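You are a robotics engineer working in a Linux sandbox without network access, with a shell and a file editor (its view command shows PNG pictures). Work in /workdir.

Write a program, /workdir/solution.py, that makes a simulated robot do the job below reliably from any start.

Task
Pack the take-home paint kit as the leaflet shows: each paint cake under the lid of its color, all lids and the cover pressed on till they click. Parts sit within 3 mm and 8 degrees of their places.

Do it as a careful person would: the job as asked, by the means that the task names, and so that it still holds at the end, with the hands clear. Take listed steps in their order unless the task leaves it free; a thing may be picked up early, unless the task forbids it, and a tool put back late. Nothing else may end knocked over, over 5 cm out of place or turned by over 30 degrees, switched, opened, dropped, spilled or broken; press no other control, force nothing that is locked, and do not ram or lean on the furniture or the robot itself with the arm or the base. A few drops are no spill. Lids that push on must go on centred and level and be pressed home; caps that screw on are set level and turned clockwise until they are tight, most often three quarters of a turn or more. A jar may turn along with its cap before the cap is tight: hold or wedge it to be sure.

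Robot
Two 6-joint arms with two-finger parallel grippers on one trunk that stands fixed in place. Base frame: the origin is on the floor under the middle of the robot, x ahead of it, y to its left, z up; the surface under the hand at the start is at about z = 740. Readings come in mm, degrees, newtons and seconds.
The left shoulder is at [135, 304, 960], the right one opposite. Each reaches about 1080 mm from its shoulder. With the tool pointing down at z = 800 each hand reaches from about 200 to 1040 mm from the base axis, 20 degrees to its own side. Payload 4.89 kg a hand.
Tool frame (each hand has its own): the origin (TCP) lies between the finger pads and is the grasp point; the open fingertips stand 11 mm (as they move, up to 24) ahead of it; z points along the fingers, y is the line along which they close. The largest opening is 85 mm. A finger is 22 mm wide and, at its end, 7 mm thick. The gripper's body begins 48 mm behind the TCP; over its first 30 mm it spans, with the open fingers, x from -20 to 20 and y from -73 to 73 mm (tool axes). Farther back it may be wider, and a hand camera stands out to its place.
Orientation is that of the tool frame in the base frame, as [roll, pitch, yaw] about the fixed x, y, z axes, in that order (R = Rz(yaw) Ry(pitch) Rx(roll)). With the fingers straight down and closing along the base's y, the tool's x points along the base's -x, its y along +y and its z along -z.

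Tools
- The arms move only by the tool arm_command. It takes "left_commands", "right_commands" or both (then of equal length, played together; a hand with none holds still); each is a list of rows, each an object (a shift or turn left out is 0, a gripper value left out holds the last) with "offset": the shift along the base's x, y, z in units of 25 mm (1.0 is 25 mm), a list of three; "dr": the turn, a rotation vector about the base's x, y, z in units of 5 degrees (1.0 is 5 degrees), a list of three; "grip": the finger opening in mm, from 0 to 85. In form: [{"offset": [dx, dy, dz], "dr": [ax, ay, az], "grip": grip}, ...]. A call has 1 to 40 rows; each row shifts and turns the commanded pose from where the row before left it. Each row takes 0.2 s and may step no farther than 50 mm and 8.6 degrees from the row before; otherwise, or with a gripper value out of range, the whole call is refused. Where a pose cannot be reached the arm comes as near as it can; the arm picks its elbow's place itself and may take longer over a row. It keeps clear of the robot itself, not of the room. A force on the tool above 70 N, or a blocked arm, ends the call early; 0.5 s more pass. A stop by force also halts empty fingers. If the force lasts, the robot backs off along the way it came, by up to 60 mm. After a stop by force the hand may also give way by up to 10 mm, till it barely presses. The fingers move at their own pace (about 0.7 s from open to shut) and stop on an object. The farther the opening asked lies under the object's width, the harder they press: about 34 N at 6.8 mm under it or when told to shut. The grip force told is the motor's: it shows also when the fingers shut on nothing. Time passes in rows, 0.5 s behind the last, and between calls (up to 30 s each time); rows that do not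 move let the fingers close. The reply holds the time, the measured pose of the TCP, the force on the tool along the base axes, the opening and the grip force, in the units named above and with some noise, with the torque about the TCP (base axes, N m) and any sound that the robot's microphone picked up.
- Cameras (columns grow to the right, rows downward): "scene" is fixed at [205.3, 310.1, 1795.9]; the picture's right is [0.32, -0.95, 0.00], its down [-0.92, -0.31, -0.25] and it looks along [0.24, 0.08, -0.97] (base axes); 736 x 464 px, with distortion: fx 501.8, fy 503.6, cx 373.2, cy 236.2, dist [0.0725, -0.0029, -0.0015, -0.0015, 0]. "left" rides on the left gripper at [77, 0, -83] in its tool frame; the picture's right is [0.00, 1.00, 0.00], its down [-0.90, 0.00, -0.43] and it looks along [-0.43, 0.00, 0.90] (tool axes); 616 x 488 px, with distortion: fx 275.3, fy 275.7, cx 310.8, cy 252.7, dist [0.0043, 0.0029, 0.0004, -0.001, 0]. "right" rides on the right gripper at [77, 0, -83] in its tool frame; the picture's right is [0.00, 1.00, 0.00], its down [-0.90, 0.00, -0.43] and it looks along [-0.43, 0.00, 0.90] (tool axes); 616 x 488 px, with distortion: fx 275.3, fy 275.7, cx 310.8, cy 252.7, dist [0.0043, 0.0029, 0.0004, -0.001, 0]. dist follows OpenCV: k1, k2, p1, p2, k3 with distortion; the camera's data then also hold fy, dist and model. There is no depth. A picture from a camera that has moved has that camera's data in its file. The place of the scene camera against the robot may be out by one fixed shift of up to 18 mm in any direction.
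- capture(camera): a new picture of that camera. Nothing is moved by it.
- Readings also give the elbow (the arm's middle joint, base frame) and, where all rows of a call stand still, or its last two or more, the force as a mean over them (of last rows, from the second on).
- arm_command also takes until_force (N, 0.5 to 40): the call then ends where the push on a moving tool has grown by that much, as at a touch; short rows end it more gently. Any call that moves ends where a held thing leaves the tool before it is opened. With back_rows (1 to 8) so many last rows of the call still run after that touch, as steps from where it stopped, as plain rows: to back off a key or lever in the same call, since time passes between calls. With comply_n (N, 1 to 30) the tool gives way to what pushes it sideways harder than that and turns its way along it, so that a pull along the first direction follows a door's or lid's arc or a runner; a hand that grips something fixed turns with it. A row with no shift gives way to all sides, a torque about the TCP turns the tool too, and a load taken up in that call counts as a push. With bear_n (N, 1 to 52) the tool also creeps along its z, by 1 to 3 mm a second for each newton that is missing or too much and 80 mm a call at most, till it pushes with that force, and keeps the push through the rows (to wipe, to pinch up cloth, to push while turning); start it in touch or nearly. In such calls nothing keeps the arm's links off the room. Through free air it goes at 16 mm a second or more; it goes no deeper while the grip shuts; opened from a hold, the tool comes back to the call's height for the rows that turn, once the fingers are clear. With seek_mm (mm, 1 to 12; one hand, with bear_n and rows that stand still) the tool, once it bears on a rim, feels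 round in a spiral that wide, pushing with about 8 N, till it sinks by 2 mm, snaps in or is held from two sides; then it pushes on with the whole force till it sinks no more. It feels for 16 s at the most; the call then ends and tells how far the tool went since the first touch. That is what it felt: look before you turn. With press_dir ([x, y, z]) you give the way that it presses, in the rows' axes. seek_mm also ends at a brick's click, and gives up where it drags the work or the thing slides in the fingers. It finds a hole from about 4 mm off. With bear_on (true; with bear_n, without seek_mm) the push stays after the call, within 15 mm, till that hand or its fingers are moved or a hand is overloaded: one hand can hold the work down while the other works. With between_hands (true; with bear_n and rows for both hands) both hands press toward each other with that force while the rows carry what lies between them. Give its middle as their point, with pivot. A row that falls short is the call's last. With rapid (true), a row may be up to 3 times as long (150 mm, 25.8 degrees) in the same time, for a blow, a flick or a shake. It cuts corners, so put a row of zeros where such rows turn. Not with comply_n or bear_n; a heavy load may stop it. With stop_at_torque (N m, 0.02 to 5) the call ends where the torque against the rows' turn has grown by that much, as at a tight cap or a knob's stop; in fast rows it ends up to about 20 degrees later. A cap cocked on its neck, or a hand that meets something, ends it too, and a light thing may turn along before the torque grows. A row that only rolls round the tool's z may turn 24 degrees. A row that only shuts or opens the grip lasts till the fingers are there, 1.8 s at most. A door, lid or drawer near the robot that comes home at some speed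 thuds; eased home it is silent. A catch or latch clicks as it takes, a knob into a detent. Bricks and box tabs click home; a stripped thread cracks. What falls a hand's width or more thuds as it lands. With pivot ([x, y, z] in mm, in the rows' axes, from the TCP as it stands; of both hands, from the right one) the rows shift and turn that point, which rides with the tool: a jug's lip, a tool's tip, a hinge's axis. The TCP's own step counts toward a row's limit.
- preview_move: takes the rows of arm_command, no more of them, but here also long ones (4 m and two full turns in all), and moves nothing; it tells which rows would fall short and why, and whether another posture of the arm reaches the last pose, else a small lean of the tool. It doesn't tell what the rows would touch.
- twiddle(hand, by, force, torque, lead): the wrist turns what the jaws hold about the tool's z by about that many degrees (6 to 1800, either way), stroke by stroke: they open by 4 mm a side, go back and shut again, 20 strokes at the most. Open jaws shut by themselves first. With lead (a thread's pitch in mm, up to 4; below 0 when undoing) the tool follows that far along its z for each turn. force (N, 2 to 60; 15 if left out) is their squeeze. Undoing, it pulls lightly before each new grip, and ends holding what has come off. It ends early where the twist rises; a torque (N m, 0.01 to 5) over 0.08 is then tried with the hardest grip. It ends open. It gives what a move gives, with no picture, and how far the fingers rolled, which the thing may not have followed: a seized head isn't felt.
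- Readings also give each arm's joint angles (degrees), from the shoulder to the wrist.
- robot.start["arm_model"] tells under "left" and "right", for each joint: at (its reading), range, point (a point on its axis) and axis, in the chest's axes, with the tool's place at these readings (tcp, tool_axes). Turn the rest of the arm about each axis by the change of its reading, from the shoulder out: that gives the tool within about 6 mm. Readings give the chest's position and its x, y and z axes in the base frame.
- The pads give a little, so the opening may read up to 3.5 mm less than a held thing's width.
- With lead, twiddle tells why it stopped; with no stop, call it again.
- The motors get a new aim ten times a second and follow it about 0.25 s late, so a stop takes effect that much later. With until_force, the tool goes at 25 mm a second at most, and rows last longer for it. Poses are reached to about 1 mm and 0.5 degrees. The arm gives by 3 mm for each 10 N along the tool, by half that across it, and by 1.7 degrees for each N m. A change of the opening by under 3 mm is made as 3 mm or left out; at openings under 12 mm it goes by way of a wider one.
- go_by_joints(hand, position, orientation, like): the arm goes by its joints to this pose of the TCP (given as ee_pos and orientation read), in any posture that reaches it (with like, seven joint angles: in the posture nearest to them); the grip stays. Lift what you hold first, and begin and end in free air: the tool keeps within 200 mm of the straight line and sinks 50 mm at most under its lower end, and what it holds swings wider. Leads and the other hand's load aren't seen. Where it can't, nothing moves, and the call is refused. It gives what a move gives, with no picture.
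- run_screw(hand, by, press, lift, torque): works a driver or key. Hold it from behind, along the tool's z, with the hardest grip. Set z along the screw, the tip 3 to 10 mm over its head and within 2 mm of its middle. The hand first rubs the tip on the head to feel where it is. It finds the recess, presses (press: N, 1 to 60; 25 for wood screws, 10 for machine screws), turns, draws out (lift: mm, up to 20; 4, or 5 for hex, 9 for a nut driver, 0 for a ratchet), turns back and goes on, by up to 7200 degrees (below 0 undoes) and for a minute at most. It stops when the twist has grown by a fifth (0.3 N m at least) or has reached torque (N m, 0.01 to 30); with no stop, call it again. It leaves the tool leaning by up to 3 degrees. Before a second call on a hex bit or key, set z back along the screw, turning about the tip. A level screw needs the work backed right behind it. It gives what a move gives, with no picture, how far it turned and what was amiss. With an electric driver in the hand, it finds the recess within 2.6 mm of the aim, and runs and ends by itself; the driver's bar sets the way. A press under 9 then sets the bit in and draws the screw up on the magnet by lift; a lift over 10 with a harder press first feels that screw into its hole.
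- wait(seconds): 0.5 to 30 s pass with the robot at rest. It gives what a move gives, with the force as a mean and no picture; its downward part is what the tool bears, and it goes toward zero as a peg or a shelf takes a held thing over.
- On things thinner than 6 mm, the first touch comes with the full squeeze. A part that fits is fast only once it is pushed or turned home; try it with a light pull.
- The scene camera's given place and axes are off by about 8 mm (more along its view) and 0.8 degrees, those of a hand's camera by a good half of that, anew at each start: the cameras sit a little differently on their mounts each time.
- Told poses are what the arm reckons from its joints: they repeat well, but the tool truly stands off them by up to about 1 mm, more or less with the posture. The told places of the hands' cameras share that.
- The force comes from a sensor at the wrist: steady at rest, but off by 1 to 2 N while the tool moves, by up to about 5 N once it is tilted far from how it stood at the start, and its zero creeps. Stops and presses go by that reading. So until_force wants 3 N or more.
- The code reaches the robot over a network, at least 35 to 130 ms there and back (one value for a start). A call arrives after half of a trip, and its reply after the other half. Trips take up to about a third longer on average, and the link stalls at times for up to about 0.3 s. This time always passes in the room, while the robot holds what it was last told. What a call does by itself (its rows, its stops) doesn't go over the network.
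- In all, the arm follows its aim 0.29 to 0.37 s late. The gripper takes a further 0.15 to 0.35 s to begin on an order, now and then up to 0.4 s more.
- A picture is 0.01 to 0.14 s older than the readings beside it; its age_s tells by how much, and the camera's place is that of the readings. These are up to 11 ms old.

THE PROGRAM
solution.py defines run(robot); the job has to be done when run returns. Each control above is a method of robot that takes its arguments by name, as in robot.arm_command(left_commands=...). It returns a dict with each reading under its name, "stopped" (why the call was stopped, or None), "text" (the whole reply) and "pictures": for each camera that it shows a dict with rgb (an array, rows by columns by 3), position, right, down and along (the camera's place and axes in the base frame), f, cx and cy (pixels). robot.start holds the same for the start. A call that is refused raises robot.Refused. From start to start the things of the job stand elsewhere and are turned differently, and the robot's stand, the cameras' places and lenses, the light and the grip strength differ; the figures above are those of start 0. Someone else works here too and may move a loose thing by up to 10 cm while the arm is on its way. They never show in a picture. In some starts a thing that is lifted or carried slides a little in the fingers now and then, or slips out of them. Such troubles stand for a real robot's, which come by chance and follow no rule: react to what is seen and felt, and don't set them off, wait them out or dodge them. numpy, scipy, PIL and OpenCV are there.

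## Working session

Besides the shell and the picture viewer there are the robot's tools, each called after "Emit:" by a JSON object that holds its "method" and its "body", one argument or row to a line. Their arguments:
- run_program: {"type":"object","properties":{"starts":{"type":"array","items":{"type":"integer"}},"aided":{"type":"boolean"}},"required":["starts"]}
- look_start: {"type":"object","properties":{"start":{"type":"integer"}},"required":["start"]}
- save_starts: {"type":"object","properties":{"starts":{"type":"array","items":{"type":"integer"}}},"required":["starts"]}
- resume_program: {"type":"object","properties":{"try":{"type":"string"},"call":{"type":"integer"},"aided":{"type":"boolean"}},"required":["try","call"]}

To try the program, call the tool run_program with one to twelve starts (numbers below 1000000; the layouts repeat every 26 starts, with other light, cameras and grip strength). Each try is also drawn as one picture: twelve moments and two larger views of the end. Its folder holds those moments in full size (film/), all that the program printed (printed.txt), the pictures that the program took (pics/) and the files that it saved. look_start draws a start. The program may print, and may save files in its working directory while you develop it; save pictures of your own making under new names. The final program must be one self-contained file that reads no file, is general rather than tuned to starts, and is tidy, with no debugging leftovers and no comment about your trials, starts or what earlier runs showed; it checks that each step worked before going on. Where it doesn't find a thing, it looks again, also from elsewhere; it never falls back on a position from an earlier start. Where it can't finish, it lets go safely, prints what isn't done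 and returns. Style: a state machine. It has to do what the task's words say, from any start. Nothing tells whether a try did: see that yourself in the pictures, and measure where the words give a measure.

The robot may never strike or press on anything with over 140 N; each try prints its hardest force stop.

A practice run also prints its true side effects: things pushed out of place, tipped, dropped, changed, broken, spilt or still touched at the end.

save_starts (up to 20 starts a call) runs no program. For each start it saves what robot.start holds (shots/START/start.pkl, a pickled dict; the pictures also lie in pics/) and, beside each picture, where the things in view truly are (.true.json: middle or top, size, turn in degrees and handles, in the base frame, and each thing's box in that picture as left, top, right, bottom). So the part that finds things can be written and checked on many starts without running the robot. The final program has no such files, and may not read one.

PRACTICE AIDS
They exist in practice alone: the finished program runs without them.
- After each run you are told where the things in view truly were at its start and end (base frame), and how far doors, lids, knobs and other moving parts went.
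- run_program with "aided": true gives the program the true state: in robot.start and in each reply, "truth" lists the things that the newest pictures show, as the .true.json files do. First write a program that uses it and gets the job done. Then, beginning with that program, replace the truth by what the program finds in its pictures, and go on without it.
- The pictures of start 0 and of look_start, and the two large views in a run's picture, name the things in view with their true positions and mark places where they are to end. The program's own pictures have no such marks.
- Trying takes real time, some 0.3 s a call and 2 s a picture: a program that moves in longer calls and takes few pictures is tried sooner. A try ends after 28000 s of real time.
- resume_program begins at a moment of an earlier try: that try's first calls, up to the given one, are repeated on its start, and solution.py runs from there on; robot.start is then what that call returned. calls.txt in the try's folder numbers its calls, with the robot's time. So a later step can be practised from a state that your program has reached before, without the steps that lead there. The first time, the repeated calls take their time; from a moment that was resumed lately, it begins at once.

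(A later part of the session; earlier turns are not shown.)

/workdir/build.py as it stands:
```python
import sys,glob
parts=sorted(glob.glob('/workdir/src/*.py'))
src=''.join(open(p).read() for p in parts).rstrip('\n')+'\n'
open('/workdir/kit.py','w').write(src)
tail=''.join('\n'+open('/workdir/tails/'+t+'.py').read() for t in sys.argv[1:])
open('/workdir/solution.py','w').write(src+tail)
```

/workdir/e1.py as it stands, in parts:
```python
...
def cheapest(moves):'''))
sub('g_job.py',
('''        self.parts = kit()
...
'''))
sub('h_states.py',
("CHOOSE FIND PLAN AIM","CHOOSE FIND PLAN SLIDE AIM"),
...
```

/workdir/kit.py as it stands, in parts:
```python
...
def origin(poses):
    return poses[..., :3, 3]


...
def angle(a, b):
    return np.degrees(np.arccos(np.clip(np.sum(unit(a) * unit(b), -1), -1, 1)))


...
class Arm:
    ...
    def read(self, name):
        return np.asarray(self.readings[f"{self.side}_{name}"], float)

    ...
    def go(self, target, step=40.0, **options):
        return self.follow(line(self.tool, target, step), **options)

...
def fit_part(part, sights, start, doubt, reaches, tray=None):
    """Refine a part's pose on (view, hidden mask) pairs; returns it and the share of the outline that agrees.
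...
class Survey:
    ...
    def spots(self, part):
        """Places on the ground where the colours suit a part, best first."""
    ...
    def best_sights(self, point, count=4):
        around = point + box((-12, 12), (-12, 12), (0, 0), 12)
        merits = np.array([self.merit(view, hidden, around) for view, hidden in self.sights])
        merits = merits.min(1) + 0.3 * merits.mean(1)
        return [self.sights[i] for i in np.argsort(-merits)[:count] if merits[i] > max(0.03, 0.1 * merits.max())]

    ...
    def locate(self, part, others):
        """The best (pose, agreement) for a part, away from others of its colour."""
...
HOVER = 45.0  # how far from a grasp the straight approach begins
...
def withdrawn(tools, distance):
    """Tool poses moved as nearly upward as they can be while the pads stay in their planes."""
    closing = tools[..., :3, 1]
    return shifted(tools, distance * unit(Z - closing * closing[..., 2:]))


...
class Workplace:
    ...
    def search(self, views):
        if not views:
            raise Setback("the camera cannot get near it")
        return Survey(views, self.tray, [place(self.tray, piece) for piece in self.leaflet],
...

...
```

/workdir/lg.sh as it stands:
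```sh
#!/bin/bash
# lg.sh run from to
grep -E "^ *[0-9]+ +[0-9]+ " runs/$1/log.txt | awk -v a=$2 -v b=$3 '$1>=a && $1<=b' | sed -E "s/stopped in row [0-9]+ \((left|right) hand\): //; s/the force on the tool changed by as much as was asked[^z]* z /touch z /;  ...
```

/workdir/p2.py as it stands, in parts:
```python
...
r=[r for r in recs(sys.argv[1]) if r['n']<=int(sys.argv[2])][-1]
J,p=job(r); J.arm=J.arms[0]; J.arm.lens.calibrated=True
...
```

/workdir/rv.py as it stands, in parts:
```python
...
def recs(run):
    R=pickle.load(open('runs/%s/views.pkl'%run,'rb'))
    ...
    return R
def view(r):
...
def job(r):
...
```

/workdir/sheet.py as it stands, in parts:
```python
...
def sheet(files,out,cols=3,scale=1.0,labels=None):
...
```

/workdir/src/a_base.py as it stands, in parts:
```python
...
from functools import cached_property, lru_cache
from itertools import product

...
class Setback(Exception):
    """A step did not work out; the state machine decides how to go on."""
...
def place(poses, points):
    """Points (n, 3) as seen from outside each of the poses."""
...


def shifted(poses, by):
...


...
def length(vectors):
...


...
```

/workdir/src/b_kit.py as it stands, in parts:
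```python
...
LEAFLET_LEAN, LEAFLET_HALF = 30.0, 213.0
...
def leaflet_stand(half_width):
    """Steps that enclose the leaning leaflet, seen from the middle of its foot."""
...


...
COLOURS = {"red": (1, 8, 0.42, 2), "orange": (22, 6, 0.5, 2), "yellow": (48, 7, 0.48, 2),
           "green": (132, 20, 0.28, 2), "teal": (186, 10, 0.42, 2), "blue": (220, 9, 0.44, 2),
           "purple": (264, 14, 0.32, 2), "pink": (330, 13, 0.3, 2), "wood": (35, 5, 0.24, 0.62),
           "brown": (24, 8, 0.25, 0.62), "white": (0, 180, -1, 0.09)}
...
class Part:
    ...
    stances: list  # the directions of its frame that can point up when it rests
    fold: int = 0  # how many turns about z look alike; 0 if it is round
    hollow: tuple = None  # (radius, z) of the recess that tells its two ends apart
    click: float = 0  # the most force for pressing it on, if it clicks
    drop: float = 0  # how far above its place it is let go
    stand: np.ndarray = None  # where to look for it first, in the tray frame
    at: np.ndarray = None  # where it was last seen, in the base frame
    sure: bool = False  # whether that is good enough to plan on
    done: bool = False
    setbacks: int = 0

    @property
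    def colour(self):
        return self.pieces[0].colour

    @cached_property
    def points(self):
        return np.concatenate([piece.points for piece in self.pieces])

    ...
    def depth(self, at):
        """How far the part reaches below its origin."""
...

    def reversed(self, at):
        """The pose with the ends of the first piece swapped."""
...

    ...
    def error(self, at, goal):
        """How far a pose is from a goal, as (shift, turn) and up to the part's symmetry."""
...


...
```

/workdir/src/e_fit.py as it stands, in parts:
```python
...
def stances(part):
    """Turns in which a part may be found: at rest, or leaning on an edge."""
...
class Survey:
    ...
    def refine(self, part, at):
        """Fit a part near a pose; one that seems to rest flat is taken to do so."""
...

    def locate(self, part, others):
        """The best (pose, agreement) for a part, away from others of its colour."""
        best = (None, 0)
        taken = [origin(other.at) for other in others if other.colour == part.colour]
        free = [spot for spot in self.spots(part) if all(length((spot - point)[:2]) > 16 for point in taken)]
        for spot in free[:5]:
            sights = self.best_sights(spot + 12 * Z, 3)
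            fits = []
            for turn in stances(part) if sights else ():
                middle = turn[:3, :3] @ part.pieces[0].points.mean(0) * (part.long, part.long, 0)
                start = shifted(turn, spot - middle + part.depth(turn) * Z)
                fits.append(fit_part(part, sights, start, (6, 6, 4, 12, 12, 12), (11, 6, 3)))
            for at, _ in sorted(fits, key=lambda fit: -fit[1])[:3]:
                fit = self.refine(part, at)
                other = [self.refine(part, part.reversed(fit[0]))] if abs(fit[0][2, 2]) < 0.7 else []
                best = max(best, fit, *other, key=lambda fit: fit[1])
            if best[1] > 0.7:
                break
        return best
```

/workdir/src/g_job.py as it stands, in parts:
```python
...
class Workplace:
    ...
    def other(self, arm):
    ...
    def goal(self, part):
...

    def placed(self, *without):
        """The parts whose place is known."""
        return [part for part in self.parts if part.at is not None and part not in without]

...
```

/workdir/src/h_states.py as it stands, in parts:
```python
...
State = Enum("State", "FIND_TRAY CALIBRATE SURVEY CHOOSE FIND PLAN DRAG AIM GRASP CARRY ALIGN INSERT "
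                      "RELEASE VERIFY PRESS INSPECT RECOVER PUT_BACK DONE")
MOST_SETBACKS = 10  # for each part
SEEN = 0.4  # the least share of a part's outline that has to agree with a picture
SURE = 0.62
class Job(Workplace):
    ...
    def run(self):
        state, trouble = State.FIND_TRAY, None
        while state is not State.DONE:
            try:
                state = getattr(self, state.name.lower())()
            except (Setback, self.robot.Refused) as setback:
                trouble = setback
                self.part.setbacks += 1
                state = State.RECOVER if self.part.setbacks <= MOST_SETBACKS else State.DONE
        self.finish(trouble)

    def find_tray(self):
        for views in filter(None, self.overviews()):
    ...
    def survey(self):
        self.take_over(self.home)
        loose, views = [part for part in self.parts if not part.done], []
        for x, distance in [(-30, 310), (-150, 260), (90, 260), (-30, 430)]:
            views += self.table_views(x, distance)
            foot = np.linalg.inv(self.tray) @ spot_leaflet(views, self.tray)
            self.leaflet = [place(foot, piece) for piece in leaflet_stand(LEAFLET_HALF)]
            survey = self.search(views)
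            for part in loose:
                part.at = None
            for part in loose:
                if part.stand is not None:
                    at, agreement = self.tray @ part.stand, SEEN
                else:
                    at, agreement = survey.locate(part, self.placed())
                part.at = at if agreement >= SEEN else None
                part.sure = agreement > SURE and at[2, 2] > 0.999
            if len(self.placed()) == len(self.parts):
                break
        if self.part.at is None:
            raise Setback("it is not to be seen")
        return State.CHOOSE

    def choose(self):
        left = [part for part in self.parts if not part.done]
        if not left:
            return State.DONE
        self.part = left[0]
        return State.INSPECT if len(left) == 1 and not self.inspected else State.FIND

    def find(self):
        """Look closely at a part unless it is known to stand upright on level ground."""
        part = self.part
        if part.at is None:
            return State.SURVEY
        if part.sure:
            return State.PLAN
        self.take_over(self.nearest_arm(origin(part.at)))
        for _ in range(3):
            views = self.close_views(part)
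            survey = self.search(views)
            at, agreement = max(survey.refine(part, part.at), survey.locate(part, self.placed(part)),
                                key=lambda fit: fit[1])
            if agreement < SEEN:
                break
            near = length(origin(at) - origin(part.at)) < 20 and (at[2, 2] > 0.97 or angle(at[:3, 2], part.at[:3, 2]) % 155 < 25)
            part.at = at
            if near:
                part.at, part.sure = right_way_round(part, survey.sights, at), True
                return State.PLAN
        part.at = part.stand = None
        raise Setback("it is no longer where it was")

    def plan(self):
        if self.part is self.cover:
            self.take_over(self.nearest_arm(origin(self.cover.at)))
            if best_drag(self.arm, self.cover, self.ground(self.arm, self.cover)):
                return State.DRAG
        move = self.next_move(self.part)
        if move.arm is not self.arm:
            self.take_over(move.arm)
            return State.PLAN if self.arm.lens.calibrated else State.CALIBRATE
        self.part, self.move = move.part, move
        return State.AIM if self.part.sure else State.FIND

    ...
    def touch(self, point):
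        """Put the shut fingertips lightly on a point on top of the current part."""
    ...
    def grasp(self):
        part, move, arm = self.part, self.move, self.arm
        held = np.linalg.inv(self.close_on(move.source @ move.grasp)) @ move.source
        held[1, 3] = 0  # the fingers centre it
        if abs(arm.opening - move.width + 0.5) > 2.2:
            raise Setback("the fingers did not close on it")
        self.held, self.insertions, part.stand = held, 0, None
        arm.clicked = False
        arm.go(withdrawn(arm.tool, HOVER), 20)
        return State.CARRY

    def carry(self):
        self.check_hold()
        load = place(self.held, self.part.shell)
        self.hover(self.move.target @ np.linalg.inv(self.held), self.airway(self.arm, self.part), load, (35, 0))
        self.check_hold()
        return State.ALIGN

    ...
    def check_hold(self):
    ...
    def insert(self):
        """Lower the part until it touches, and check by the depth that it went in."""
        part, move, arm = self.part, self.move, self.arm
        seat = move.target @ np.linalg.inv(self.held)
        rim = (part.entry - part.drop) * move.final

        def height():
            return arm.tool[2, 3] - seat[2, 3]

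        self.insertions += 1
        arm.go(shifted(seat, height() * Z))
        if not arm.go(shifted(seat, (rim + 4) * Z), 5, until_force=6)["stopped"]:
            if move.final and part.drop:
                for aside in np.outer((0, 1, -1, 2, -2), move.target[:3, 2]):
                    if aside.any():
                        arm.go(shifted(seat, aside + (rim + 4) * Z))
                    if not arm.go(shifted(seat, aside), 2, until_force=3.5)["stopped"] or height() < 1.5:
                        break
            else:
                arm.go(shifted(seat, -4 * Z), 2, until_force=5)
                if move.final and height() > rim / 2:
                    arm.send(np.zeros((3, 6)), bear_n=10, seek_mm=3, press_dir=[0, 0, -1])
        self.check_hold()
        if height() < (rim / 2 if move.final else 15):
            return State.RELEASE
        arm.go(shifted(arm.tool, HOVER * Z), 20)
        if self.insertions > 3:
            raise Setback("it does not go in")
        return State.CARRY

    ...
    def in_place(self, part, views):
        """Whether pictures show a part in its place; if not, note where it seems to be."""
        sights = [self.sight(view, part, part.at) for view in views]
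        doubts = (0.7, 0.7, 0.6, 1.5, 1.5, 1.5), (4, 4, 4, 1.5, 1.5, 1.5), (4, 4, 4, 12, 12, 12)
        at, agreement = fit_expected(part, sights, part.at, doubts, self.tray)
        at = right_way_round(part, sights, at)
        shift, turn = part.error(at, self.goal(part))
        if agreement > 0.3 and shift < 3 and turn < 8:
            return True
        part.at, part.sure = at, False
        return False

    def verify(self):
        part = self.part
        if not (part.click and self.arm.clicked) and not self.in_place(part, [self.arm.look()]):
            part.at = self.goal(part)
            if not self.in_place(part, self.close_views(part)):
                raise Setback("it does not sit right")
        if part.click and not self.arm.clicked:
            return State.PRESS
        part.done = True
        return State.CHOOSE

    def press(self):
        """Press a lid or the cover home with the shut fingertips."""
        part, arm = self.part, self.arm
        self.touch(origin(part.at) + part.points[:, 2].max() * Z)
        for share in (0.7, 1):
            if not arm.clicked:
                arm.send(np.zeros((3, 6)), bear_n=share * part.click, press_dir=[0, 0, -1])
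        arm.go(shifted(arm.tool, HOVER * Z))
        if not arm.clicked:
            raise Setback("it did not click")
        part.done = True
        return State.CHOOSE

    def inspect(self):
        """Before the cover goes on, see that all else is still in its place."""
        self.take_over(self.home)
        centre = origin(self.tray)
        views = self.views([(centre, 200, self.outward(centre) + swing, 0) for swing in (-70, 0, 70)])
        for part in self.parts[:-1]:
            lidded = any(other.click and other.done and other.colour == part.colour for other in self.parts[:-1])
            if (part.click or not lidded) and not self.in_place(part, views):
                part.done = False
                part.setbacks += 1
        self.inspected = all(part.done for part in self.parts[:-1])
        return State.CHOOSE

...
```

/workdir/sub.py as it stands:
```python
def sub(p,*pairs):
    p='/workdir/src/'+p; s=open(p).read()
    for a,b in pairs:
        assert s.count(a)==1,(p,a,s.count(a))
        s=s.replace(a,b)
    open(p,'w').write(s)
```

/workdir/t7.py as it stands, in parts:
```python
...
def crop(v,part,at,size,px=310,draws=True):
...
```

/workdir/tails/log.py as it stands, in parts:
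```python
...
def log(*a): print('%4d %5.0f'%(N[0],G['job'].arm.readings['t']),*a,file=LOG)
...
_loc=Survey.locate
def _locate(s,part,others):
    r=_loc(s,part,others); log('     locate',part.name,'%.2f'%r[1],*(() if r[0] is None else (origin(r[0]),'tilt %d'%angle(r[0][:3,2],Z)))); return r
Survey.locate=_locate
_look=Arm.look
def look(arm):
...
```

Emit:
{"method": "run_program", "body": {
  "starts": [0,3,11,12,13,14,18,25],
  "aided": true
}}

```text
start 0: the program ran to its end; ended at 785 s after 428 calls; force stops 0; side effects: none; picture: runs/019_start0/film.png
truly, at the start (base frame, mm): paint cake middle [583.0, 140.0, 766.0], turned -45.0 degrees; paint cake middle [315.0, 157.0, 760.0], turned 87.0 degrees; paint cake middle [574.0, 316.0, 766.0], turned -107.0 degrees; paint cake middle [674.0, 215.0, 756.0], turned 83.0 degrees; paint cake middle [423.0, 137.0, 766.0], turned -4.0 degrees; paint cake middle [498.0, 261.0, 766.0], turned -9.0 degrees; paint dauber middle [419.0, 86.0, 771.0], turned -19.0 degrees; flower stamp middle [285.0, 240.0, 754.0], turned 161.0 degrees; wooden house middle [370.0, 675.0, 772.0], turned -90.0 degrees; kit brush middle [369.0, 322.0, 759.0], turned -14.0 degrees; paste stick middle [343.0, 799.0, 762.0], turned 89.0 degrees; paint lid middle [335.0, 78.0, 753.0], turned -114.0 degrees; paint lid middle [364.0, 375.0, 757.0], turned 1.0 degrees; paint lid middle [619.0, 435.0, 757.0], turned -86.0 degrees; paint lid middle [396.0, 255.0, 757.0], turned -5.0 degrees; paint lid middle [500.0, 108.0, 757.0], turned -145.0 degrees
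truly, at the end (base frame, mm): paint cake middle [552.0, 581.0, 771.0], turned 18.0 degrees; paint cake middle [502.0, 582.0, 771.0], turned 169.0 degrees; paint cake middle [502.0, 532.0, 771.0], turned 93.0 degrees; paint cake middle [502.0, 483.0, 771.0], turned 19.0 degrees; paint dauber middle [551.0, 434.0, 776.0], turned 54.0 degrees; flower stamp middle [502.0, 435.0, 773.0], turned 90.0 degrees; wooden house middle [526.0, 397.0, 777.0], turned -180.0 degrees; kit brush middle [455.0, 538.0, 765.0], turned -90.0 degrees; paste stick middle [454.0, 427.0, 767.0], turned -90.0 degrees; paint lid middle [552.0, 581.0, 783.0], turned 60.0 degrees; paint lid middle [551.0, 533.0, 783.0], turned 9.0 degrees; paint lid middle [552.0, 483.0, 783.0], turned -145.0 degrees; paint lid middle [502.0, 582.0, 783.0], turned -45.0 degrees; paint lid middle [502.0, 532.0, 783.0], turned -61.0 degrees; paint lid middle [502.0, 483.0, 783.0], turned 141.0 degrees; case cover middle [504.0, 495.0, 791.0], turned -90.0 degrees
The paint kit is packed.
t 785 real 1053 112 side green cake; 195 grasp green lid: the fingers did not close on it; seek orange lid; seek house; 314 side stamp

start 3: the program ran to its end; ended at 852 s after 477 calls; force stops 0; side effects: none; picture: runs/019_start3/film.png
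truly, at the start (base frame, mm): paint cake middle [547.0, -280.0, 756.0], turned 134.0 degrees; paint cake middle [503.0, -145.0, 766.0], turned 46.0 degrees; paint cake middle [627.0, -54.0, 766.0], turned -51.0 degrees; paint cake middle [722.0, -304.0, 756.0], turned 50.0 degrees; paint cake middle [518.0, 2.0, 759.0], turned -167.0 degrees; paint cake middle [709.0, -70.0, 766.0], turned -108.0 degrees; paint dauber middle [690.0, 84.0, 771.0], turned 173.0 degrees; flower stamp middle [711.0, -162.0, 768.0], turned 91.0 degrees; wooden house middle [880.0, 287.0, 772.0], turned -135.0 degrees; kit brush middle [732.0, 188.0, 759.0], turned 71.0 degrees; paste stick middle [878.0, 446.0, 750.0], turned -145.0 degrees; paint lid middle [532.0, -207.0, 757.0], turned 44.0 degrees; paint lid middle [663.0, -227.0, 757.0], turned 39.0 degrees; paint lid middle [657.0, -8.0, 757.0], turned -139.0 degrees; paint lid middle [767.0, -217.0, 754.0], turned -84.0 degrees; paint lid middle [591.0, -119.0, 757.0], turned -135.0 degrees
truly, at the end (base frame, mm): paint cake middle [943.0, 91.0, 771.0], turned -72.0 degrees; paint cake middle [908.0, 57.0, 771.0], turned 81.0 degrees; paint cake middle [874.0, 22.0, 771.0], turned -29.0 degrees; paint cake middle [907.0, 127.0, 771.0], turned 117.0 degrees; paint cake middle [873.0, 92.0, 771.0], turned 146.0 degrees; paint cake middle [838.0, 58.0, 771.0], turned -130.0 degrees; paint dauber middle [839.0, -12.0, 776.0], turned -153.0 degrees; flower stamp middle [804.0, 23.0, 773.0], turned 135.0 degrees; wooden house middle [795.0, -21.0, 777.0], turned 135.0 degrees; kit brush middle [843.0, 129.0, 764.0], turned -135.0 degrees; paste stick middle [765.0, 51.0, 767.0], turned -135.0 degrees; paint lid middle [943.0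, 91.0, 783.0], turned 86.0 degrees; paint lid middle [908.0, 57.0, 783.0], turned 35.0 degrees; paint lid middle [874.0, 22.0, 783.0], turned -159.0 degrees; paint lid middle [907.0, 127.0, 783.0], turned -114.0 degrees; paint lid middle [873.0, 92.0, 783.0], turned -132.0 degrees
Stopped at the brush: there is no way to take hold of it. Not done: brush, cover.
t 852 real 1126 120 side blue cake; 219 aim green lid: it is not where it was; seek stamp; 413 plan brush: there is no way to take hold of it; 420 plan brush: there is no way to take hold of it; 427 plan brush: there is no way to take hold of it; 434 plan brush: there is no way to take hold of it; 441 plan brush: there is no way to take hold of it; 448 plan brush: there is no way to take hold of it; 455 plan brush: there is no way to take hold of it; 462 plan brush: there is no way to take hold of it; 469 plan brush: there is no way to take hold of it; 476 plan brush: there is no way to take hold of it

start 11: the program ran to its end; ended at 914 s after 530 calls; force stops 0; side effects: none; picture: runs/019_start11/film.png
truly, at the start (base frame, mm): paint cake middle [607.0, 197.0, 756.0], turned -133.0 degrees; paint cake middle [416.0, -124.0, 766.0], turned 113.0 degrees; paint cake middle [668.0, -233.0, 766.0], turned 70.0 degrees; paint cake middle [473.0, -248.0, 759.0], turned -124.0 degrees; paint cake middle [668.0, -74.0, 766.0], turned -135.0 degrees; paint cake middle [613.0, -5.0, 766.0], turned 42.0 degrees; paint dauber middle [597.0, -110.0, 771.0], turned -107.0 degrees; flower stamp middle [822.0, -49.0, 768.0], turned 19.0 degrees; wooden house middle [810.0, 286.0, 772.0], turned -135.0 degrees; kit brush middle [689.0, 152.0, 765.0], turned -135.0 degrees; paste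 stick middle [943.0, 421.0, 762.0], turned -150.0 degrees; paint lid middle [576.0, 97.0, 757.0], turned 88.0 degrees; paint lid middle [584.0, -250.0, 757.0], turned 107.0 degrees; paint lid middle [458.0, -177.0, 757.0], turned -27.0 degrees; paint lid middle [408.0, -51.0, 754.0], turned -58.0 degrees; paint lid middle [499.0, -134.0, 757.0], turned -63.0 degrees
truly, at the end (base frame, mm): paint cake middle [873.0, 89.0, 771.0], turned 56.0 degrees; paint cake middle [838.0, 55.0, 771.0], turned 151.0 degrees; paint cake middle [804.0, 20.0, 771.0], turned 92.0 degrees; paint cake middle [838.0, 125.0, 771.0], turned 10.0 degrees; paint cake middle [803.0, 90.0, 771.0], turned -115.0 degrees; paint cake middle [769.0, 55.0, 771.0], turned 57.0 degrees; paint dauber middle [769.0, -14.0, 776.0], turned -73.0 degrees; flower stamp middle [733.0, 21.0, 773.0], turned 135.0 degrees; wooden house middle [725.0, -23.0, 777.0], turned 135.0 degrees; kit brush middle [773.0, 128.0, 765.0], turned -135.0 degrees; paste stick middle [695.0, 49.0, 767.0], turned -135.0 degrees; paint lid middle [873.0, 89.0, 783.0], turned 104.0 degrees; paint lid middle [838.0, 55.0, 783.0], turned 150.0 degrees; paint lid middle [804.0, 20.0, 783.0], turned -65.0 degrees; paint lid middle [838.0, 125.0, 783.0], turned -11.0 degrees; paint lid middle [803.0, 90.0, 783.0], turned -5.0 degrees
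The paint kit is packed.
t 913 real 1174 97 find red cake: it is no longer where it was; 120 find red cake: it is no longer where it was; 143 find red cake: it is no longer where it was; 166 find red cake: it is no longer where it was; 233 aim blue cake: it is not where it was; seek house

start 12: the program ran to its end; ended at 638 s after 374 calls; force stops 0; side effects: none; picture: runs/019_start12/film.png
truly, at the start (base frame, mm): paint cake middle [581.0, 192.0, 766.0], turned 39.0 degrees; paint cake middle [336.0, 478.0, 766.0], turned 80.0 degrees; paint cake middle [457.0, 109.0, 759.0], turned 144.0 degrees; paint cake middle [587.0, 137.0, 766.0], turned 7.0 degrees; paint cake middle [369.0, 240.0, 766.0], turned -104.0 degrees; paint cake middle [370.0, 408.0, 766.0], turned 129.0 degrees; paint dauber middle [465.0, 275.0, 771.0], turned 156.0 degrees; flower stamp middle [396.0, 136.0, 768.0], turned -110.0 degrees; wooden house middle [370.0, 725.0, 772.0], turned -90.0 degrees; kit brush middle [360.0, 637.0, 759.0], turned 47.0 degrees; paste stick middle [376.0, 906.0, 762.0], turned 123.0 degrees; paint lid middle [336.0, 162.0, 757.0], turned 170.0 degrees; paint lid middle [518.0, 354.0, 757.0], turned -123.0 degrees; paint lid middle [452.0, 370.0, 757.0], turned -90.0 degrees; paint lid middle [401.0, 303.0, 757.0], turned -148.0 degrees; paint lid middle [476.0, 210.0, 757.0], turned -67.0 degrees
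truly, at the end (base frame, mm): paint cake middle [553.0, 582.0, 771.0], turned 90.0 degrees; paint cake middle [553.0, 533.0, 771.0], turned -118.0 degrees; paint cake middle [503.0, 631.0, 771.0], turned 61.0 degrees; paint dauber middle [552.0, 484.0, 776.0], turned -152.0 degrees; flower stamp middle [502.0, 485.0, 773.0], turned 0.0 degrees; wooden house middle [527.0, 447.0, 777.0], turned 179.0 degrees; kit brush middle [456.0, 588.0, 764.0], turned -90.0 degrees; paste stick middle [455.0, 477.0, 767.0], turned -90.0 degrees; paint lid middle [553.0, 631.0, 783.0], turned -123.0 degrees; paint lid middle [553.0, 582.0, 783.0], turned -80.0 degrees; paint lid middle [553.0, 533.0, 783.0], turned -94.0 degrees; paint lid middle [503.0, 631.0, 783.0], turned -93.0 degrees; paint lid middle [503.0, 582.0, 783.0], turned 15.0 degrees; paint lid middle [503.0, 533.0, 783.0], turned 168.0 degrees; case cover middle [505.0, 545.0, 791.0], turned -90.0 degrees; kit case middle [505.0, 545.0, 761.0], turned -90.0 degrees
The paint kit is packed.
t 638 real 863 197 carry yellow lid: the arm was stopped: stopped in row 5 (left hand): the held thing left; seek house

start 13: the program ran to its end; ended at 686 s after 396 calls; force stops 0; side effects: none; picture: runs/019_start13/film.png
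truly, at the start (base frame, mm): paint cake middle [541.0, -250.0, 766.0], turned 51.0 degrees; paint cake middle [622.0, -223.0, 766.0], turned 136.0 degrees; paint cake middle [675.0, -346.0, 766.0], turned -24.0 degrees; paint cake middle [501.0, -200.0, 766.0], turned -51.0 degrees; paint cake middle [574.0, -338.0, 766.0], turned 120.0 degrees; paint cake middle [762.0, -258.0, 766.0], turned 109.0 degrees; paint dauber middle [652.0, -35.0, 771.0], turned 173.0 degrees; flower stamp middle [538.0, -11.0, 754.0], turned 124.0 degrees; wooden house middle [845.0, 180.0, 772.0], turned -135.0 degrees; kit brush middle [743.0, 114.0, 759.0], turned 160.0 degrees; paste stick middle [936.0, 214.0, 762.0], turned -149.0 degrees; paint lid middle [609.0, -278.0, 757.0], turned 139.0 degrees; paint lid middle [466.0, -145.0, 757.0], turned -169.0 degrees; paint lid middle [692.0, -227.0, 757.0], turned -127.0 degrees; paint lid middle [426.0, -196.0, 757.0], turned 112.0 degrees; paint lid middle [738.0, -322.0, 753.0], turned 27.0 degrees
truly, at the end (base frame, mm): paint cake middle [908.0, -14.0, 771.0], turned 72.0 degrees; paint cake middle [874.0, -49.0, 771.0], turned 152.0 degrees; paint cake middle [873.0, 21.0, 771.0], turned -64.0 degrees; paint cake middle [838.0, -13.0, 771.0], turned 129.0 degrees; paint cake middle [804.0, -48.0, 771.0], turned 105.0 degrees; paint dauber middle [804.0, -119.0, 776.0], turned -170.0 degrees; flower stamp middle [768.0, -83.0, 773.0], turned -135.0 degrees; wooden house middle [760.0, -126.0, 777.0], turned 135.0 degrees; kit brush middle [809.0, 23.0, 764.0], turned -135.0 degrees; paste stick middle [730.0, -55.0, 767.0], turned -135.0 degrees; paint lid middle [908.0, -14.0, 783.0], turned 144.0 degrees; paint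 lid middle [874.0, -49.0, 783.0], turned -123.0 degrees; paint lid middle [839.0, -84.0, 783.0], turned -137.0 degrees; paint lid middle [873.0, 21.0, 783.0], turned 120.0 degrees; paint lid middle [838.0, -13.0, 783.0], turned 69.0 degrees; paint lid middle [804.0, -48.0, 783.0], turned 59.0 degrees
The paint kit is packed.
t 686 real 941 seek house

start 14: the program ran to its end; ended at 844 s after 467 calls; force stops 0; side effects: none; picture: runs/019_start14/film.png
truly, at the start (base frame, mm): paint cake middle [507.0, -78.0, 759.0], turned 152.0 degrees; paint cake middle [771.0, -243.0, 766.0], turned -130.0 degrees; paint cake middle [725.0, -49.0, 766.0], turned -64.0 degrees; paint cake middle [709.0, -218.0, 766.0], turned 35.0 degrees; paint cake middle [717.0, 105.0, 766.0], turned -151.0 degrees; paint cake middle [617.0, -94.0, 766.0], turned 136.0 degrees; paint dauber middle [731.0, -290.0, 771.0], turned -109.0 degrees; flower stamp middle [614.0, -259.0, 768.0], turned 120.0 degrees; wooden house middle [916.0, 251.0, 772.0], turned -135.0 degrees; kit brush middle [808.0, 164.0, 759.0], turned 16.0 degrees; paste stick middle [1027.0, 358.0, 762.0], turned -84.0 degrees; paint lid middle [494.0, -186.0, 753.0], turned -3.0 degrees; paint lid middle [675.0, 12.0, 757.0], turned 61.0 degrees; paint lid middle [555.0, -38.0, 752.0], turned 19.0 degrees; paint lid middle [693.0, -344.0, 757.0], turned 104.0 degrees; paint lid middle [783.0, -123.0, 757.0], turned -49.0 degrees
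truly, at the end (base frame, mm): paint cake middle [979.0, 55.0, 771.0], turned 33.0 degrees; paint cake middle [944.0, 21.0, 771.0], turned -82.0 degrees; paint cake middle [909.0, -13.0, 771.0], turned -48.0 degrees; paint cake middle [943.0, 91.0, 771.0], turned 74.0 degrees; paint cake middle [909.0, 56.0, 771.0], turned -130.0 degrees; paint cake middle [874.0, 22.0, 771.0], turned 154.0 degrees; paint dauber middle [873.0, -48.0, 776.0], turned 20.0 degrees; flower stamp middle [838.0, -13.0, 773.0], turned -135.0 degrees; wooden house middle [830.0, -56.0, 777.0], turned 135.0 degrees; kit brush middle [879.0, 95.0, 764.0], turned -135.0 degrees; paste stick middle [800.0, 16.0, 767.0], turned -135.0 degrees; paint lid middle [979.0, 55.0, 784.0], turned 135.0 degrees; paint lid middle [944.0, 21.0, 783.0], turned 78.0 degrees; paint lid middle [909.0, -13.0, 783.0], turned 164.0 degrees; paint lid middle [943.0, 91.0, 783.0], turned 174.0 degrees; paint lid middle [909.0, 56.0, 783.0], turned -19.0 degrees
The paint kit is packed.
t 844 real 1113 seek blue cake; seek green cake; seek red lid; seek house; 293 carry dauber: the arm was stopped: stopped in row 9 (left hand): the held thing left; 313 carry dauber: the arm was stopped: stopped in row 10 (right hand): the held thing le; seek dauber; 372 side brush; 433 carry cover: the arm was stopped: stopped in row 4 (left hand): the held thing left; seek cover

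start 18: the program ran to its end; ended at 818 s after 445 calls; force stops 0; side effects: none; picture: runs/019_start18/film.png
truly, at the start (base frame, mm): paint cake middle [611.0, -411.0, 766.0], turned -173.0 degrees; paint cake middle [580.0, -175.0, 766.0], turned -122.0 degrees; paint cake middle [639.0, -260.0, 766.0], turned 99.0 degrees; paint cake middle [518.0, -204.0, 766.0], turned -122.0 degrees; paint cake middle [703.0, -179.0, 766.0], turned -135.0 degrees; paint cake middle [535.0, -381.0, 759.0], turned -38.0 degrees; paint dauber middle [740.0, -271.0, 771.0], turned -151.0 degrees; flower stamp middle [697.0, -374.0, 763.0], turned 8.0 degrees; wooden house middle [845.0, 180.0, 772.0], turned -135.0 degrees; kit brush middle [677.0, 80.0, 758.0], turned 158.0 degrees; paste stick middle [937.0, 301.0, 762.0], turned -50.0 degrees; paint lid middle [660.0, -319.0, 757.0], turned 56.0 degrees; paint lid middle [612.0, 14.0, 754.0], turned -147.0 degrees; paint lid middle [608.0, -107.0, 757.0], turned 76.0 degrees; paint lid middle [536.0, -64.0, 754.0], turned -67.0 degrees; paint lid middle [483.0, -149.0, 757.0], turned -125.0 degrees
truly, at the end (base frame, mm): paint cake middle [909.0, -14.0, 771.0], turned -133.0 degrees; paint cake middle [874.0, -49.0, 771.0], turned -118.0 degrees; paint cake middle [840.0, -83.0, 771.0], turned 115.0 degrees; paint cake middle [873.0, 21.0, 771.0], turned -127.0 degrees; paint cake middle [839.0, -14.0, 771.0], turned -141.0 degrees; paint cake middle [804.0, -49.0, 771.0], turned -107.0 degrees; paint dauber middle [805.0, -118.0, 776.0], turned -141.0 degrees; flower stamp middle [770.0, -82.0, 773.0], turned 135.0 degrees; wooden house middle [761.0, -127.0, 777.0], turned 136.0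 degrees; kit brush middle [809.0, 24.0, 764.0], turned -135.0 degrees; paste stick middle [732.0, -55.0, 767.0], turned -135.0 degrees; paint lid middle [909.0, -14.0, 783.0], turned 61.0 degrees; paint lid middle [874.0, -49.0, 783.0], turned 76.0 degrees; paint lid middle [840.0, -83.0, 783.0], turned 149.0 degrees; paint lid middle [873.0, 21.0, 783.0], turned 140.0 degrees; paint lid middle [839.0, -14.0, 783.0], turned -122.0 degrees
The paint kit is packed.
t 818 real 1113 seek purple lid; 192 carry green lid: the arm was stopped: stopped in row 1 (right hand): the held thing lef; seek green lid; seek house; 397 stuck brush

start 25: the program ran to its end; ended at 829 s after 476 calls; force stops 0; side effects: none; picture: runs/019_start25/film.png
truly, at the start (base frame, mm): paint cake middle [604.0, -35.0, 766.0], turned -135.0 degrees; paint cake middle [626.0, 139.0, 766.0], turned -42.0 degrees; paint cake middle [673.0, -280.0, 756.0], turned -132.0 degrees; paint cake middle [427.0, -155.0, 756.0], turned -46.0 degrees; paint cake middle [725.0, -52.0, 766.0], turned 134.0 degrees; paint cake middle [515.0, -168.0, 766.0], turned 48.0 degrees; paint dauber middle [810.0, -66.0, 771.0], turned -40.0 degrees; flower stamp middle [507.0, -26.0, 768.0], turned 158.0 degrees; wooden house middle [845.0, 322.0, 772.0], turned -135.0 degrees; kit brush middle [757.0, 262.0, 759.0], turned -123.0 degrees; paste stick middle [960.0, 405.0, 762.0], turned -49.0 degrees; paint lid middle [404.0, -55.0, 755.0], turned -10.0 degrees; paint lid middle [535.0, 30.0, 757.0], turned 177.0 degrees; paint lid middle [661.0, -12.0, 757.0], turned 85.0 degrees; paint lid middle [584.0, 93.0, 757.0], turned 135.0 degrees; paint lid middle [596.0, -234.0,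 757.0], turned 45.0 degrees
truly, at the end (base frame, mm): paint cake middle [908.0, 126.0, 771.0], turned -121.0 degrees; paint cake middle [873.0, 91.0, 771.0], turned -44.0 degrees; paint cake middle [838.0, 57.0, 771.0], turned -155.0 degrees; paint cake middle [837.0, 127.0, 771.0], turned 113.0 degrees; paint cake middle [803.0, 92.0, 771.0], turned 35.0 degrees; paint dauber middle [803.0, 22.0, 776.0], turned -5.0 degrees; flower stamp middle [768.0, 58.0, 773.0], turned -135.0 degrees; wooden house middle [759.0, 14.0, 777.0], turned 135.0 degrees; kit brush middle [808.0, 164.0, 764.0], turned -135.0 degrees; paste stick middle [729.0, 85.0, 768.0], turned -135.0 degrees; paint lid middle [908.0, 126.0, 783.0], turned 29.0 degrees; paint lid middle [873.0, 91.0, 783.0], turned -162.0 degrees; paint lid middle [838.0, 57.0, 783.0], turned 113.0 degrees; paint lid middle [872.0, 161.0, 783.0], turned 157.0 degrees; paint lid middle [837.0, 127.0, 783.0], turned 143.0 degrees; paint lid middle [803.0, 92.0, 783.0], turned 91.0 degrees
The paint kit is packed.
t 829 real 1073 66 carry yellow cake: the arm was stopped: stopped in row 1 (right hand): the held thing lef; 145 side green cake; seek green cake; 200 grasp blue lid: the fingers did not close on it; seek house; 348 carry stamp: the arm was stopped: stopped in row 7 (left hand): the held thing left; seek dauber
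```

```bash
cd /workdir && ./lg.sh 019_start3 385 421; echo; ./lg.sh 019_start11 85 200 | grep -v "locate \(yel\|ora\|pur\|blu\|gre\|hou\|sta\|dau\|sti\|bru\|cov\|red lid\)" | head -50; grep -h "red cake" runs/019_start11/log.txt | head -2
```

```text
 388 668 locate brush 0.70 [732.1 187.1 759.3] tilt 90
 388 668 find brush -> PLAN at [732.1 187.1 759.3] tilt 90 TRUE d=[0.1 -0.9 0.3] tilt 0
 388 668 plan brush -> AIM l 8.7 w15 tilt 0/0 inc 0 open 17/4 el 85/53
 390 675 aim 0.79 [0.1 0.2 0. -0. 0. 0.]
 390 675 aim brush -> GRASP at [732.2 187.3 759.3] tilt 90 TRUE d=[0.2 -0.7 0.3] tilt 0
 393 680 grasp brush -> CARRY opening 14.7
 395 685 fit brush 0.76* 0.76 0.76 [-0.4 0.1 -0.2 -0. 0.2 -0.]
 395 685 tray 54 [-0.4 0.4 -0.3 0. 0. 0.2]
 398 690 insert brush -> RELEASE rest [0.3 0. -0. -0.2 -0.1 -0.2]
 401 692 fit brush 0.58* 0.62 0.65 [0.5 -0.2 0.4 0.1 -0.2 -0.3]
 401 692 verify brush -> CHOOSE at [843.2 129.4 764.1] tilt 89 TRUE d=[0.2 0.4 0.1] tilt 0
 407 702 fit purple lid 0.86* 0.87 0.86 [1.5 0.8 0.5 -0.1 0.1 0.]
 407 702 fit blue lid 0.89* 0.89 0.89 [1.2 0.3 -0.3 -0.1 0.2 0.]
 407 702 fit green lid 0.86* 0.87 0.87 [0.7 -0. -0.3 0.1 0.3 -0.1]
 407 702 fit yellow lid 0.84* 0.84 0.85 [1. 0.4 0.1 -0.4 -0.4 -0.1]
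 407 702 fit orange lid 0.82* 0.82 0.83 [0.7 0.6 -0.1 -0.1 0.3 -0.]
 407 702 fit red lid 0.81* 0.81 0.82 [0.1 0.5 -0.2 -0.1 0.3 -0.]
 407 702 fit house 0.73* 0.73 0.74 [0.4 0.6 -0.3 -0.1 0.6 -0.5]
 407 702 fit stamp 0.84* 0.84 0.84 [0.7 1. 0.2 -0.3 0.3 -0.3]
 407 702 fit dauber 0.66* 0.66 0.71 [-0.1 1. 0.1 -1.2 -0.7 -0.1]
 407 702 fit stick 0.63* 0.64 0.63 [0.8 0.8 0.6 0.6 -0.5 0.4]
 407 702 fit brush 0.57 0.63* 0.64 [-0.2 -0.8 3.9 0.4 -0.2 0.3]
 407 702 inspect cover -> CHOOSE 
 413 715 locate brush 0.49 [843.7 129.6 765.2] tilt 90
 413 715 find brush -> PLAN at [843.7 129.6 765.2] tilt 90 TRUE d=[0.7 0.6 1.2] tilt 0
 413 715 !! plan brush Setback('there is no way to take hold of it')
 414 718 recover brush -> FIND 
 420 730 locate brush 0.49 [843.5 129.4 764.8] tilt 89
 420 730 find brush -> PLAN at [844. 129.7 765.1] tilt 91 TRUE d=[1. 0.7 1.1] tilt 0
 420 730 !! plan brush Setback('there is no way to take hold of it')
 421 732 recover brush -> FIND 

 85 155 locate red cake 0.42 [575.9 98.2 757.1] tilt 43
 91 167 locate red cake 0.40 [578.1 96.9 756.9] tilt 41
 97 177 locate red cake 0.37 [578. 96.2 756.6] tilt 41
 97 177 !! find red cake Setback('it is no longer where it was')
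 98 178 recover red cake -> FIND 
 114 198 locate red cake 0.79 [576.3 97.2 758.1] tilt 31
 114 198 survey red cake -> CHOOSE 
 120 217 locate red cake 0.39 [576.1 98.3 756.8] tilt 42
 120 217 !! find red cake Setback('it is no longer where it was')
 121 219 recover red cake -> FIND 
 137 239 locate red cake 0.71 [575.8 97.5 757.1] tilt 31
 137 239 survey red cake -> CHOOSE 
 143 258 locate red cake 0.39 [576.4 98.3 756.7] tilt 42
 143 258 !! find red cake Setback('it is no longer where it was')
 144 259 recover red cake -> FIND 
 160 280 locate red cake 0.78 [576.3 96.9 758.2] tilt 31
 160 280 survey red cake -> CHOOSE 
 166 299 locate red cake 0.39 [576.6 98.9 756.6] tilt 41
 166 299 !! find red cake Setback('it is no longer where it was')
 167 301 recover red cake -> FIND 
 183 322 locate red cake 0.76 [576. 97.2 757.4] tilt 31
 199 355 locate red cake 0.72 [606.8 196.4 755.6] tilt 89
 199 355 survey red cake -> CHOOSE 
  53    92      locate red cake 0.76 [576.   97.3 757.6] tilt 31
  85   155      locate red cake 0.42 [575.9  98.2 757.1] tilt 43
```

```bash
cd /workdir && cat > s1.py <<'EOF'
from rv import *
import sys
run,n0,n1,name=sys.argv[1],int(sys.argv[2]),int(sys.argv[3]),sys.argv[4]
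R=[r for r in recs(run) if n0<=r['n']<=n1]; J,_=job(R[-1]); p=[q for q in J.parts if q.name==name][0]
J.leaflet=[R[-1]['leaflet']]
S=J.search([view(r) for r in R]); p.at=None if R[-1]['state']=='survey' else p.at
print([s.round() for s in S.spots(p)[:5]])
at,a=S.locate(p,[]); print(origin(at),angle(at[:3,2],Z),a)
I=[];L=[]
for v,h in S.best_sights(origin(at)+10*Z):
    I.append(crop(v,p,at,90,400)); L.append('%.2f'%fit_part(p,[(v,h)],at,(.01,)*6,(2,))[1])
sheet(I,'v/a.png',4,labels=L)
EOF
python s1.py 019_start11 38 53 "red cake"; grep "locate red" runs/019_start11/log.txt | head -3
```

```text
[array([576.,  98., 748.]), array([605., 200., 740.])]
[576.   97.3 757.6] 31.337349584104516 0.7610441302223773
  53    92      locate red cake 0.76 [576.   97.3 757.6] tilt 31
  53    92      locate red lid 0.44 [608.  195.6 757.5] tilt 36
  85   155      locate red cake 0.42 [575.9  98.2 757.1] tilt 43
```

View /workdir/v/a.png

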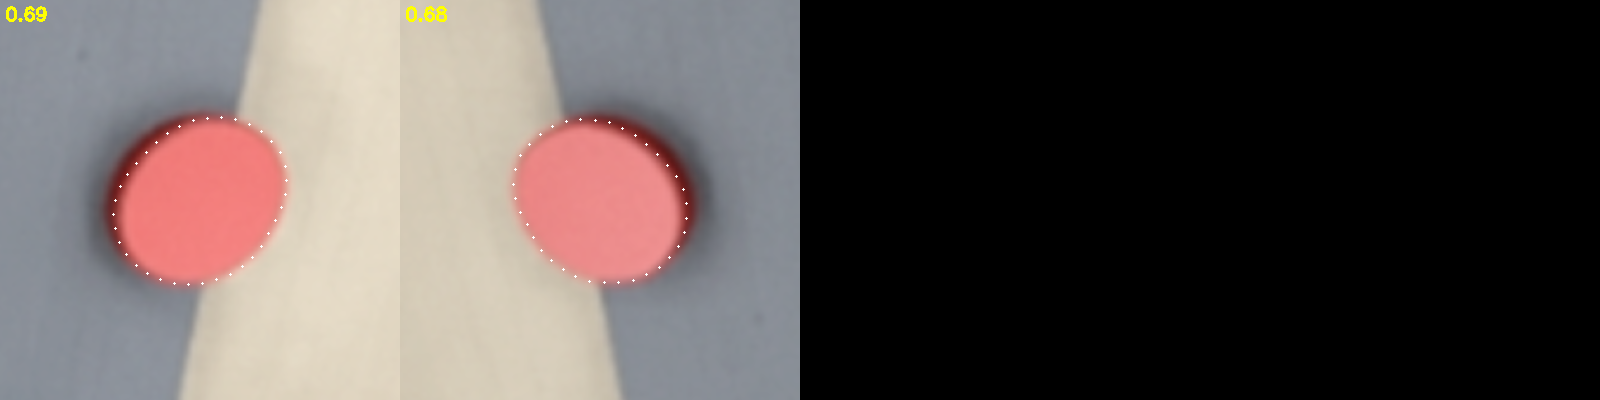

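```bash
cd /workdir && python - <<'EOF'
from sub import sub
s=open('src/e_fit.py').read()
a=s.index("    def locate(self")
s=s[:a]+'''    def fit_at(self, part, spot):
        """The best (pose, agreement) of a part at a spot, however it lies."""
        sights = self.best_sights(spot + 12 * Z, 3)
        rough, fits = [], [(None, 0)]
        for turn in stances(part) if sights else ():
            middle = turn[:3, :3] @ part.pieces[0].points.mean(0) * (part.long, part.long, 0)
            start = shifted(turn, spot - middle + part.depth(turn) * Z)
            rough.append(fit_part(part, sights, start, (6, 6, 4, 12, 12, 12), (11, 6, 3)))
        for at, _ in sorted(rough, key=lambda fit: -fit[1])[:3]:
            fits.append(self.refine(part, at))
            if abs(fits[-1][0][2, 2]) < 0.7:
                fits.append(self.refine(part, part.reversed(fits[-1][0])))
        return max(fits, key=lambda fit: fit[1])

    def locate(self, parts, others):
        """A (pose, agreement) for each of some parts of one colour, apart from each other and from others."""
        def apart(points):
            return all(length((a - b)[:2]) > 16 for a, b in combinations(points, 2))

        taken = [origin(other.at) for other in others if other.colour == parts[0].colour]
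        options = []
        for part in parts:
            fits = [(None, 0)]
            for spot in [spot for spot in self.spots(part) if all(apart([spot, point]) for point in taken)][:5]:
                if len(fits) <= len(parts) or max(agreement for _, agreement in fits) < 0.7:
                    fits.append(self.fit_at(part, spot))
            options.append(fits)
        choices = [fits for fits in product(*options) if apart([origin(at) for at, _ in fits if at is not None])]
        return max(choices, key=lambda fits: sum(agreement**2 for _, agreement in fits))
'''
open('src/e_fit.py','w').write(s)
sub('a_base.py',("from itertools import product","from itertools import combinations, product"))
sub('b_kit.py',("""    done: bool = False
""","""    snapped: bool = False  # whether its click has been heard
    done: bool = False
"""))
sub('h_states.py',("""            for part in loose:
                part.at = None
            for part in loose:
                if part.stand is not None:
                    at, agreement = self.tray @ part.stand, SEEN
                else:
                    at, agreement = survey.locate(part, self.placed())
                part.at = at if agreement >= SEEN else None
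                part.sure = agreement > SURE and at[2, 2] > 0.999
""","""            for part in loose:
                part.at, part.sure = None if part.stand is None else self.tray @ part.stand, False
            for colour in COLOURS:
                group = [part for part in loose if part.colour == colour and part.at is None]
                for part, (at, agreement) in zip(group, group and survey.locate(group, self.placed())):
                    if agreement > SEEN:
                        part.at, part.sure = at, agreement > SURE and at[2, 2] > 0.999
"""),
("""survey.locate(part, self.placed(part)),
                                key=lambda fit: fit[1])
            if agreement < SEEN:""","""*survey.locate([part], self.placed(part)),
                                key=lambda fit: fit[1])
            if agreement < SEEN:"""),
("""    def plan(self):
""","""    def plan(self):
        if self.fits(self.part, self.part.at):
            return State.VERIFY
"""),
("""        arm.clicked = False
        arm.go(withdrawn(arm.tool, HOVER), 20)""","""        arm.go(withdrawn(arm.tool, HOVER), 20)"""),
("""        self.insertions += 1
""","""        self.insertions += 1
        arm.clicked = False
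"""),
("""        self.check_hold()
        if height() < (rim""","""        part.snapped = arm.clicked
        self.check_hold()
        if height() < (rim"""),
("""        shift, turn = part.error(at, self.goal(part))
        if agreement > 0.3 and shift < 3 and turn < 8:
""","""        if agreement > 0.3 and self.fits(part, at):
"""),
("if not (part.click and self.arm.clicked) and not self.in_place(part, [self.arm.look()]):","if not part.snapped and not self.in_place(part, [self.arm.look()]):"),
("""        if part.click and not self.arm.clicked:
            return State.PRESS""","""        if part.click and not part.snapped:
            return State.PRESS"""),
("""        self.touch(origin(part.at) + part.points[:, 2].max() * Z)
""","""        arm.clicked = False
        self.touch(origin(part.at) + part.points[:, 2].max() * Z)
"""),
("""        arm.go(shifted(arm.tool, HOVER * Z))
        if not arm.clicked:
            raise Setback("it did not click")
""","""        part.snapped = arm.clicked
        arm.go(shifted(arm.tool, HOVER * Z))
        if not part.snapped:
            raise Setback("it did not click")
"""))
sub('g_job.py',("""    def placed(self""","""    def fits(self, part, at):
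        \"\"\"Whether a pose of a part counts as its place.\"\"\"
        shift, turn = part.error(at, self.goal(part))
        return shift < 3 and turn < 8

    def placed(self"""))
s=open('tails/log.py').read()
a=s.index("def _locate"); b=s.index("Survey.locate=_locate")
s=s[:a]+'''def _locate(s,parts,others):
    R=_loc(s,parts,others)
    for part,r in zip(parts,R): log('     locate',part.name,'%.2f'%r[1],*(() if r[0] is None else (origin(r[0]),'tilt %d'%angle(r[0][:3,2],Z))))
    return R
'''+s[b:]
open('tails/log.py','w').write(s)
EOF
python build.py log
cat > s2.py <<'EOF'
# offline survey on recorded first surveys; compare with truth
from rv import *
import sys,time
for run in sys.argv[1:]:
    R=recs(run); k=[i for i,r in enumerate(R) if r['state']=='survey'][0]; e=k
    while R[e]['state']=='survey': e+=1
    J,_=job(R[e]); P0=leaflet_stand(LEAFLET_HALF)[0]; A=np.linalg.lstsq(np.c_[P0,np.ones(8)],R[e]['leaflet'],rcond=None)[0].T
    J.leaflet=[place(np.vstack([A,[0,0,0,1]]),p) for p in leaflet_stand(LEAFLET_HALF)]; J.tray=R[k]['tray']
    old={p.name:p.at for p in J.parts}; t=time.time()
    S=J.search([view(r) for r in R[k:e]]); o=[]; ag=[]
    for p in J.parts: p.at=None if p.stand is None else J.tray@p.stand
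    for c in COLOURS:
        g=[p for p in J.parts if p.colour==c and p.at is None]
        for p,(at,a) in zip(g,g and S.locate(g,J.placed())):
            p.at=at; ag.append(a)
            if at is None or a<.62 or length(origin(at)-origin(old[p.name]))>2.5: o.append('%s %.2f %s old %s'%(p.name,a,None if at is None else origin(at),origin(old[p.name])))
    print(run,e-k,'views',round(time.time()-t),'s min %.2f'%min(ag),*o,sep=' | ')
EOF
python s2.py 019_start11 019_start14 019_start0 019_start25
```

```text
019_start11 | 8 | views | 10 | s min 0.65 | red cake 0.72 [607.2 196.4 755.6] old [576.   97.3 757.6] | red lid 0.87 [576.5  96.7 756.4] old [608.  195.6 757.5]
019_start14 | 8 | views | 8 | s min 0.69
019_start0 | 8 | views | 10 | s min 0.62
019_start25 | 8 | views | 8 | s min 0.64
```

```bash
cd /workdir && python - <<'EOF'
from sub import sub
sub('h_states.py',("""        self.part = left[0]
""","""        self.part = left[0]
        if self.part.setbacks > MOST_SETBACKS:
            raise Setback("it cannot be brought to its place")
"""),
("""        self.part.setbacks += 1
        if self.part.setbacks > MOST_SETBACKS:
            raise Setback("it cannot be brought to its place")
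        return State.CHOOSE
""","""        self.part.setbacks += 1
        return State.CHOOSE
"""),
("""        self.inspected = all(part.done for part in self.parts[:-1])
""","""        self.inspected = True
"""),
("""        self.held, self.insertions, part.stand = held, 0, None
""","""        self.held, self.insertions, part.stand = held, 0, None
        self.inspected &= part is self.cover
"""))
EOF
python build.py log
```

```text
(no output)
```

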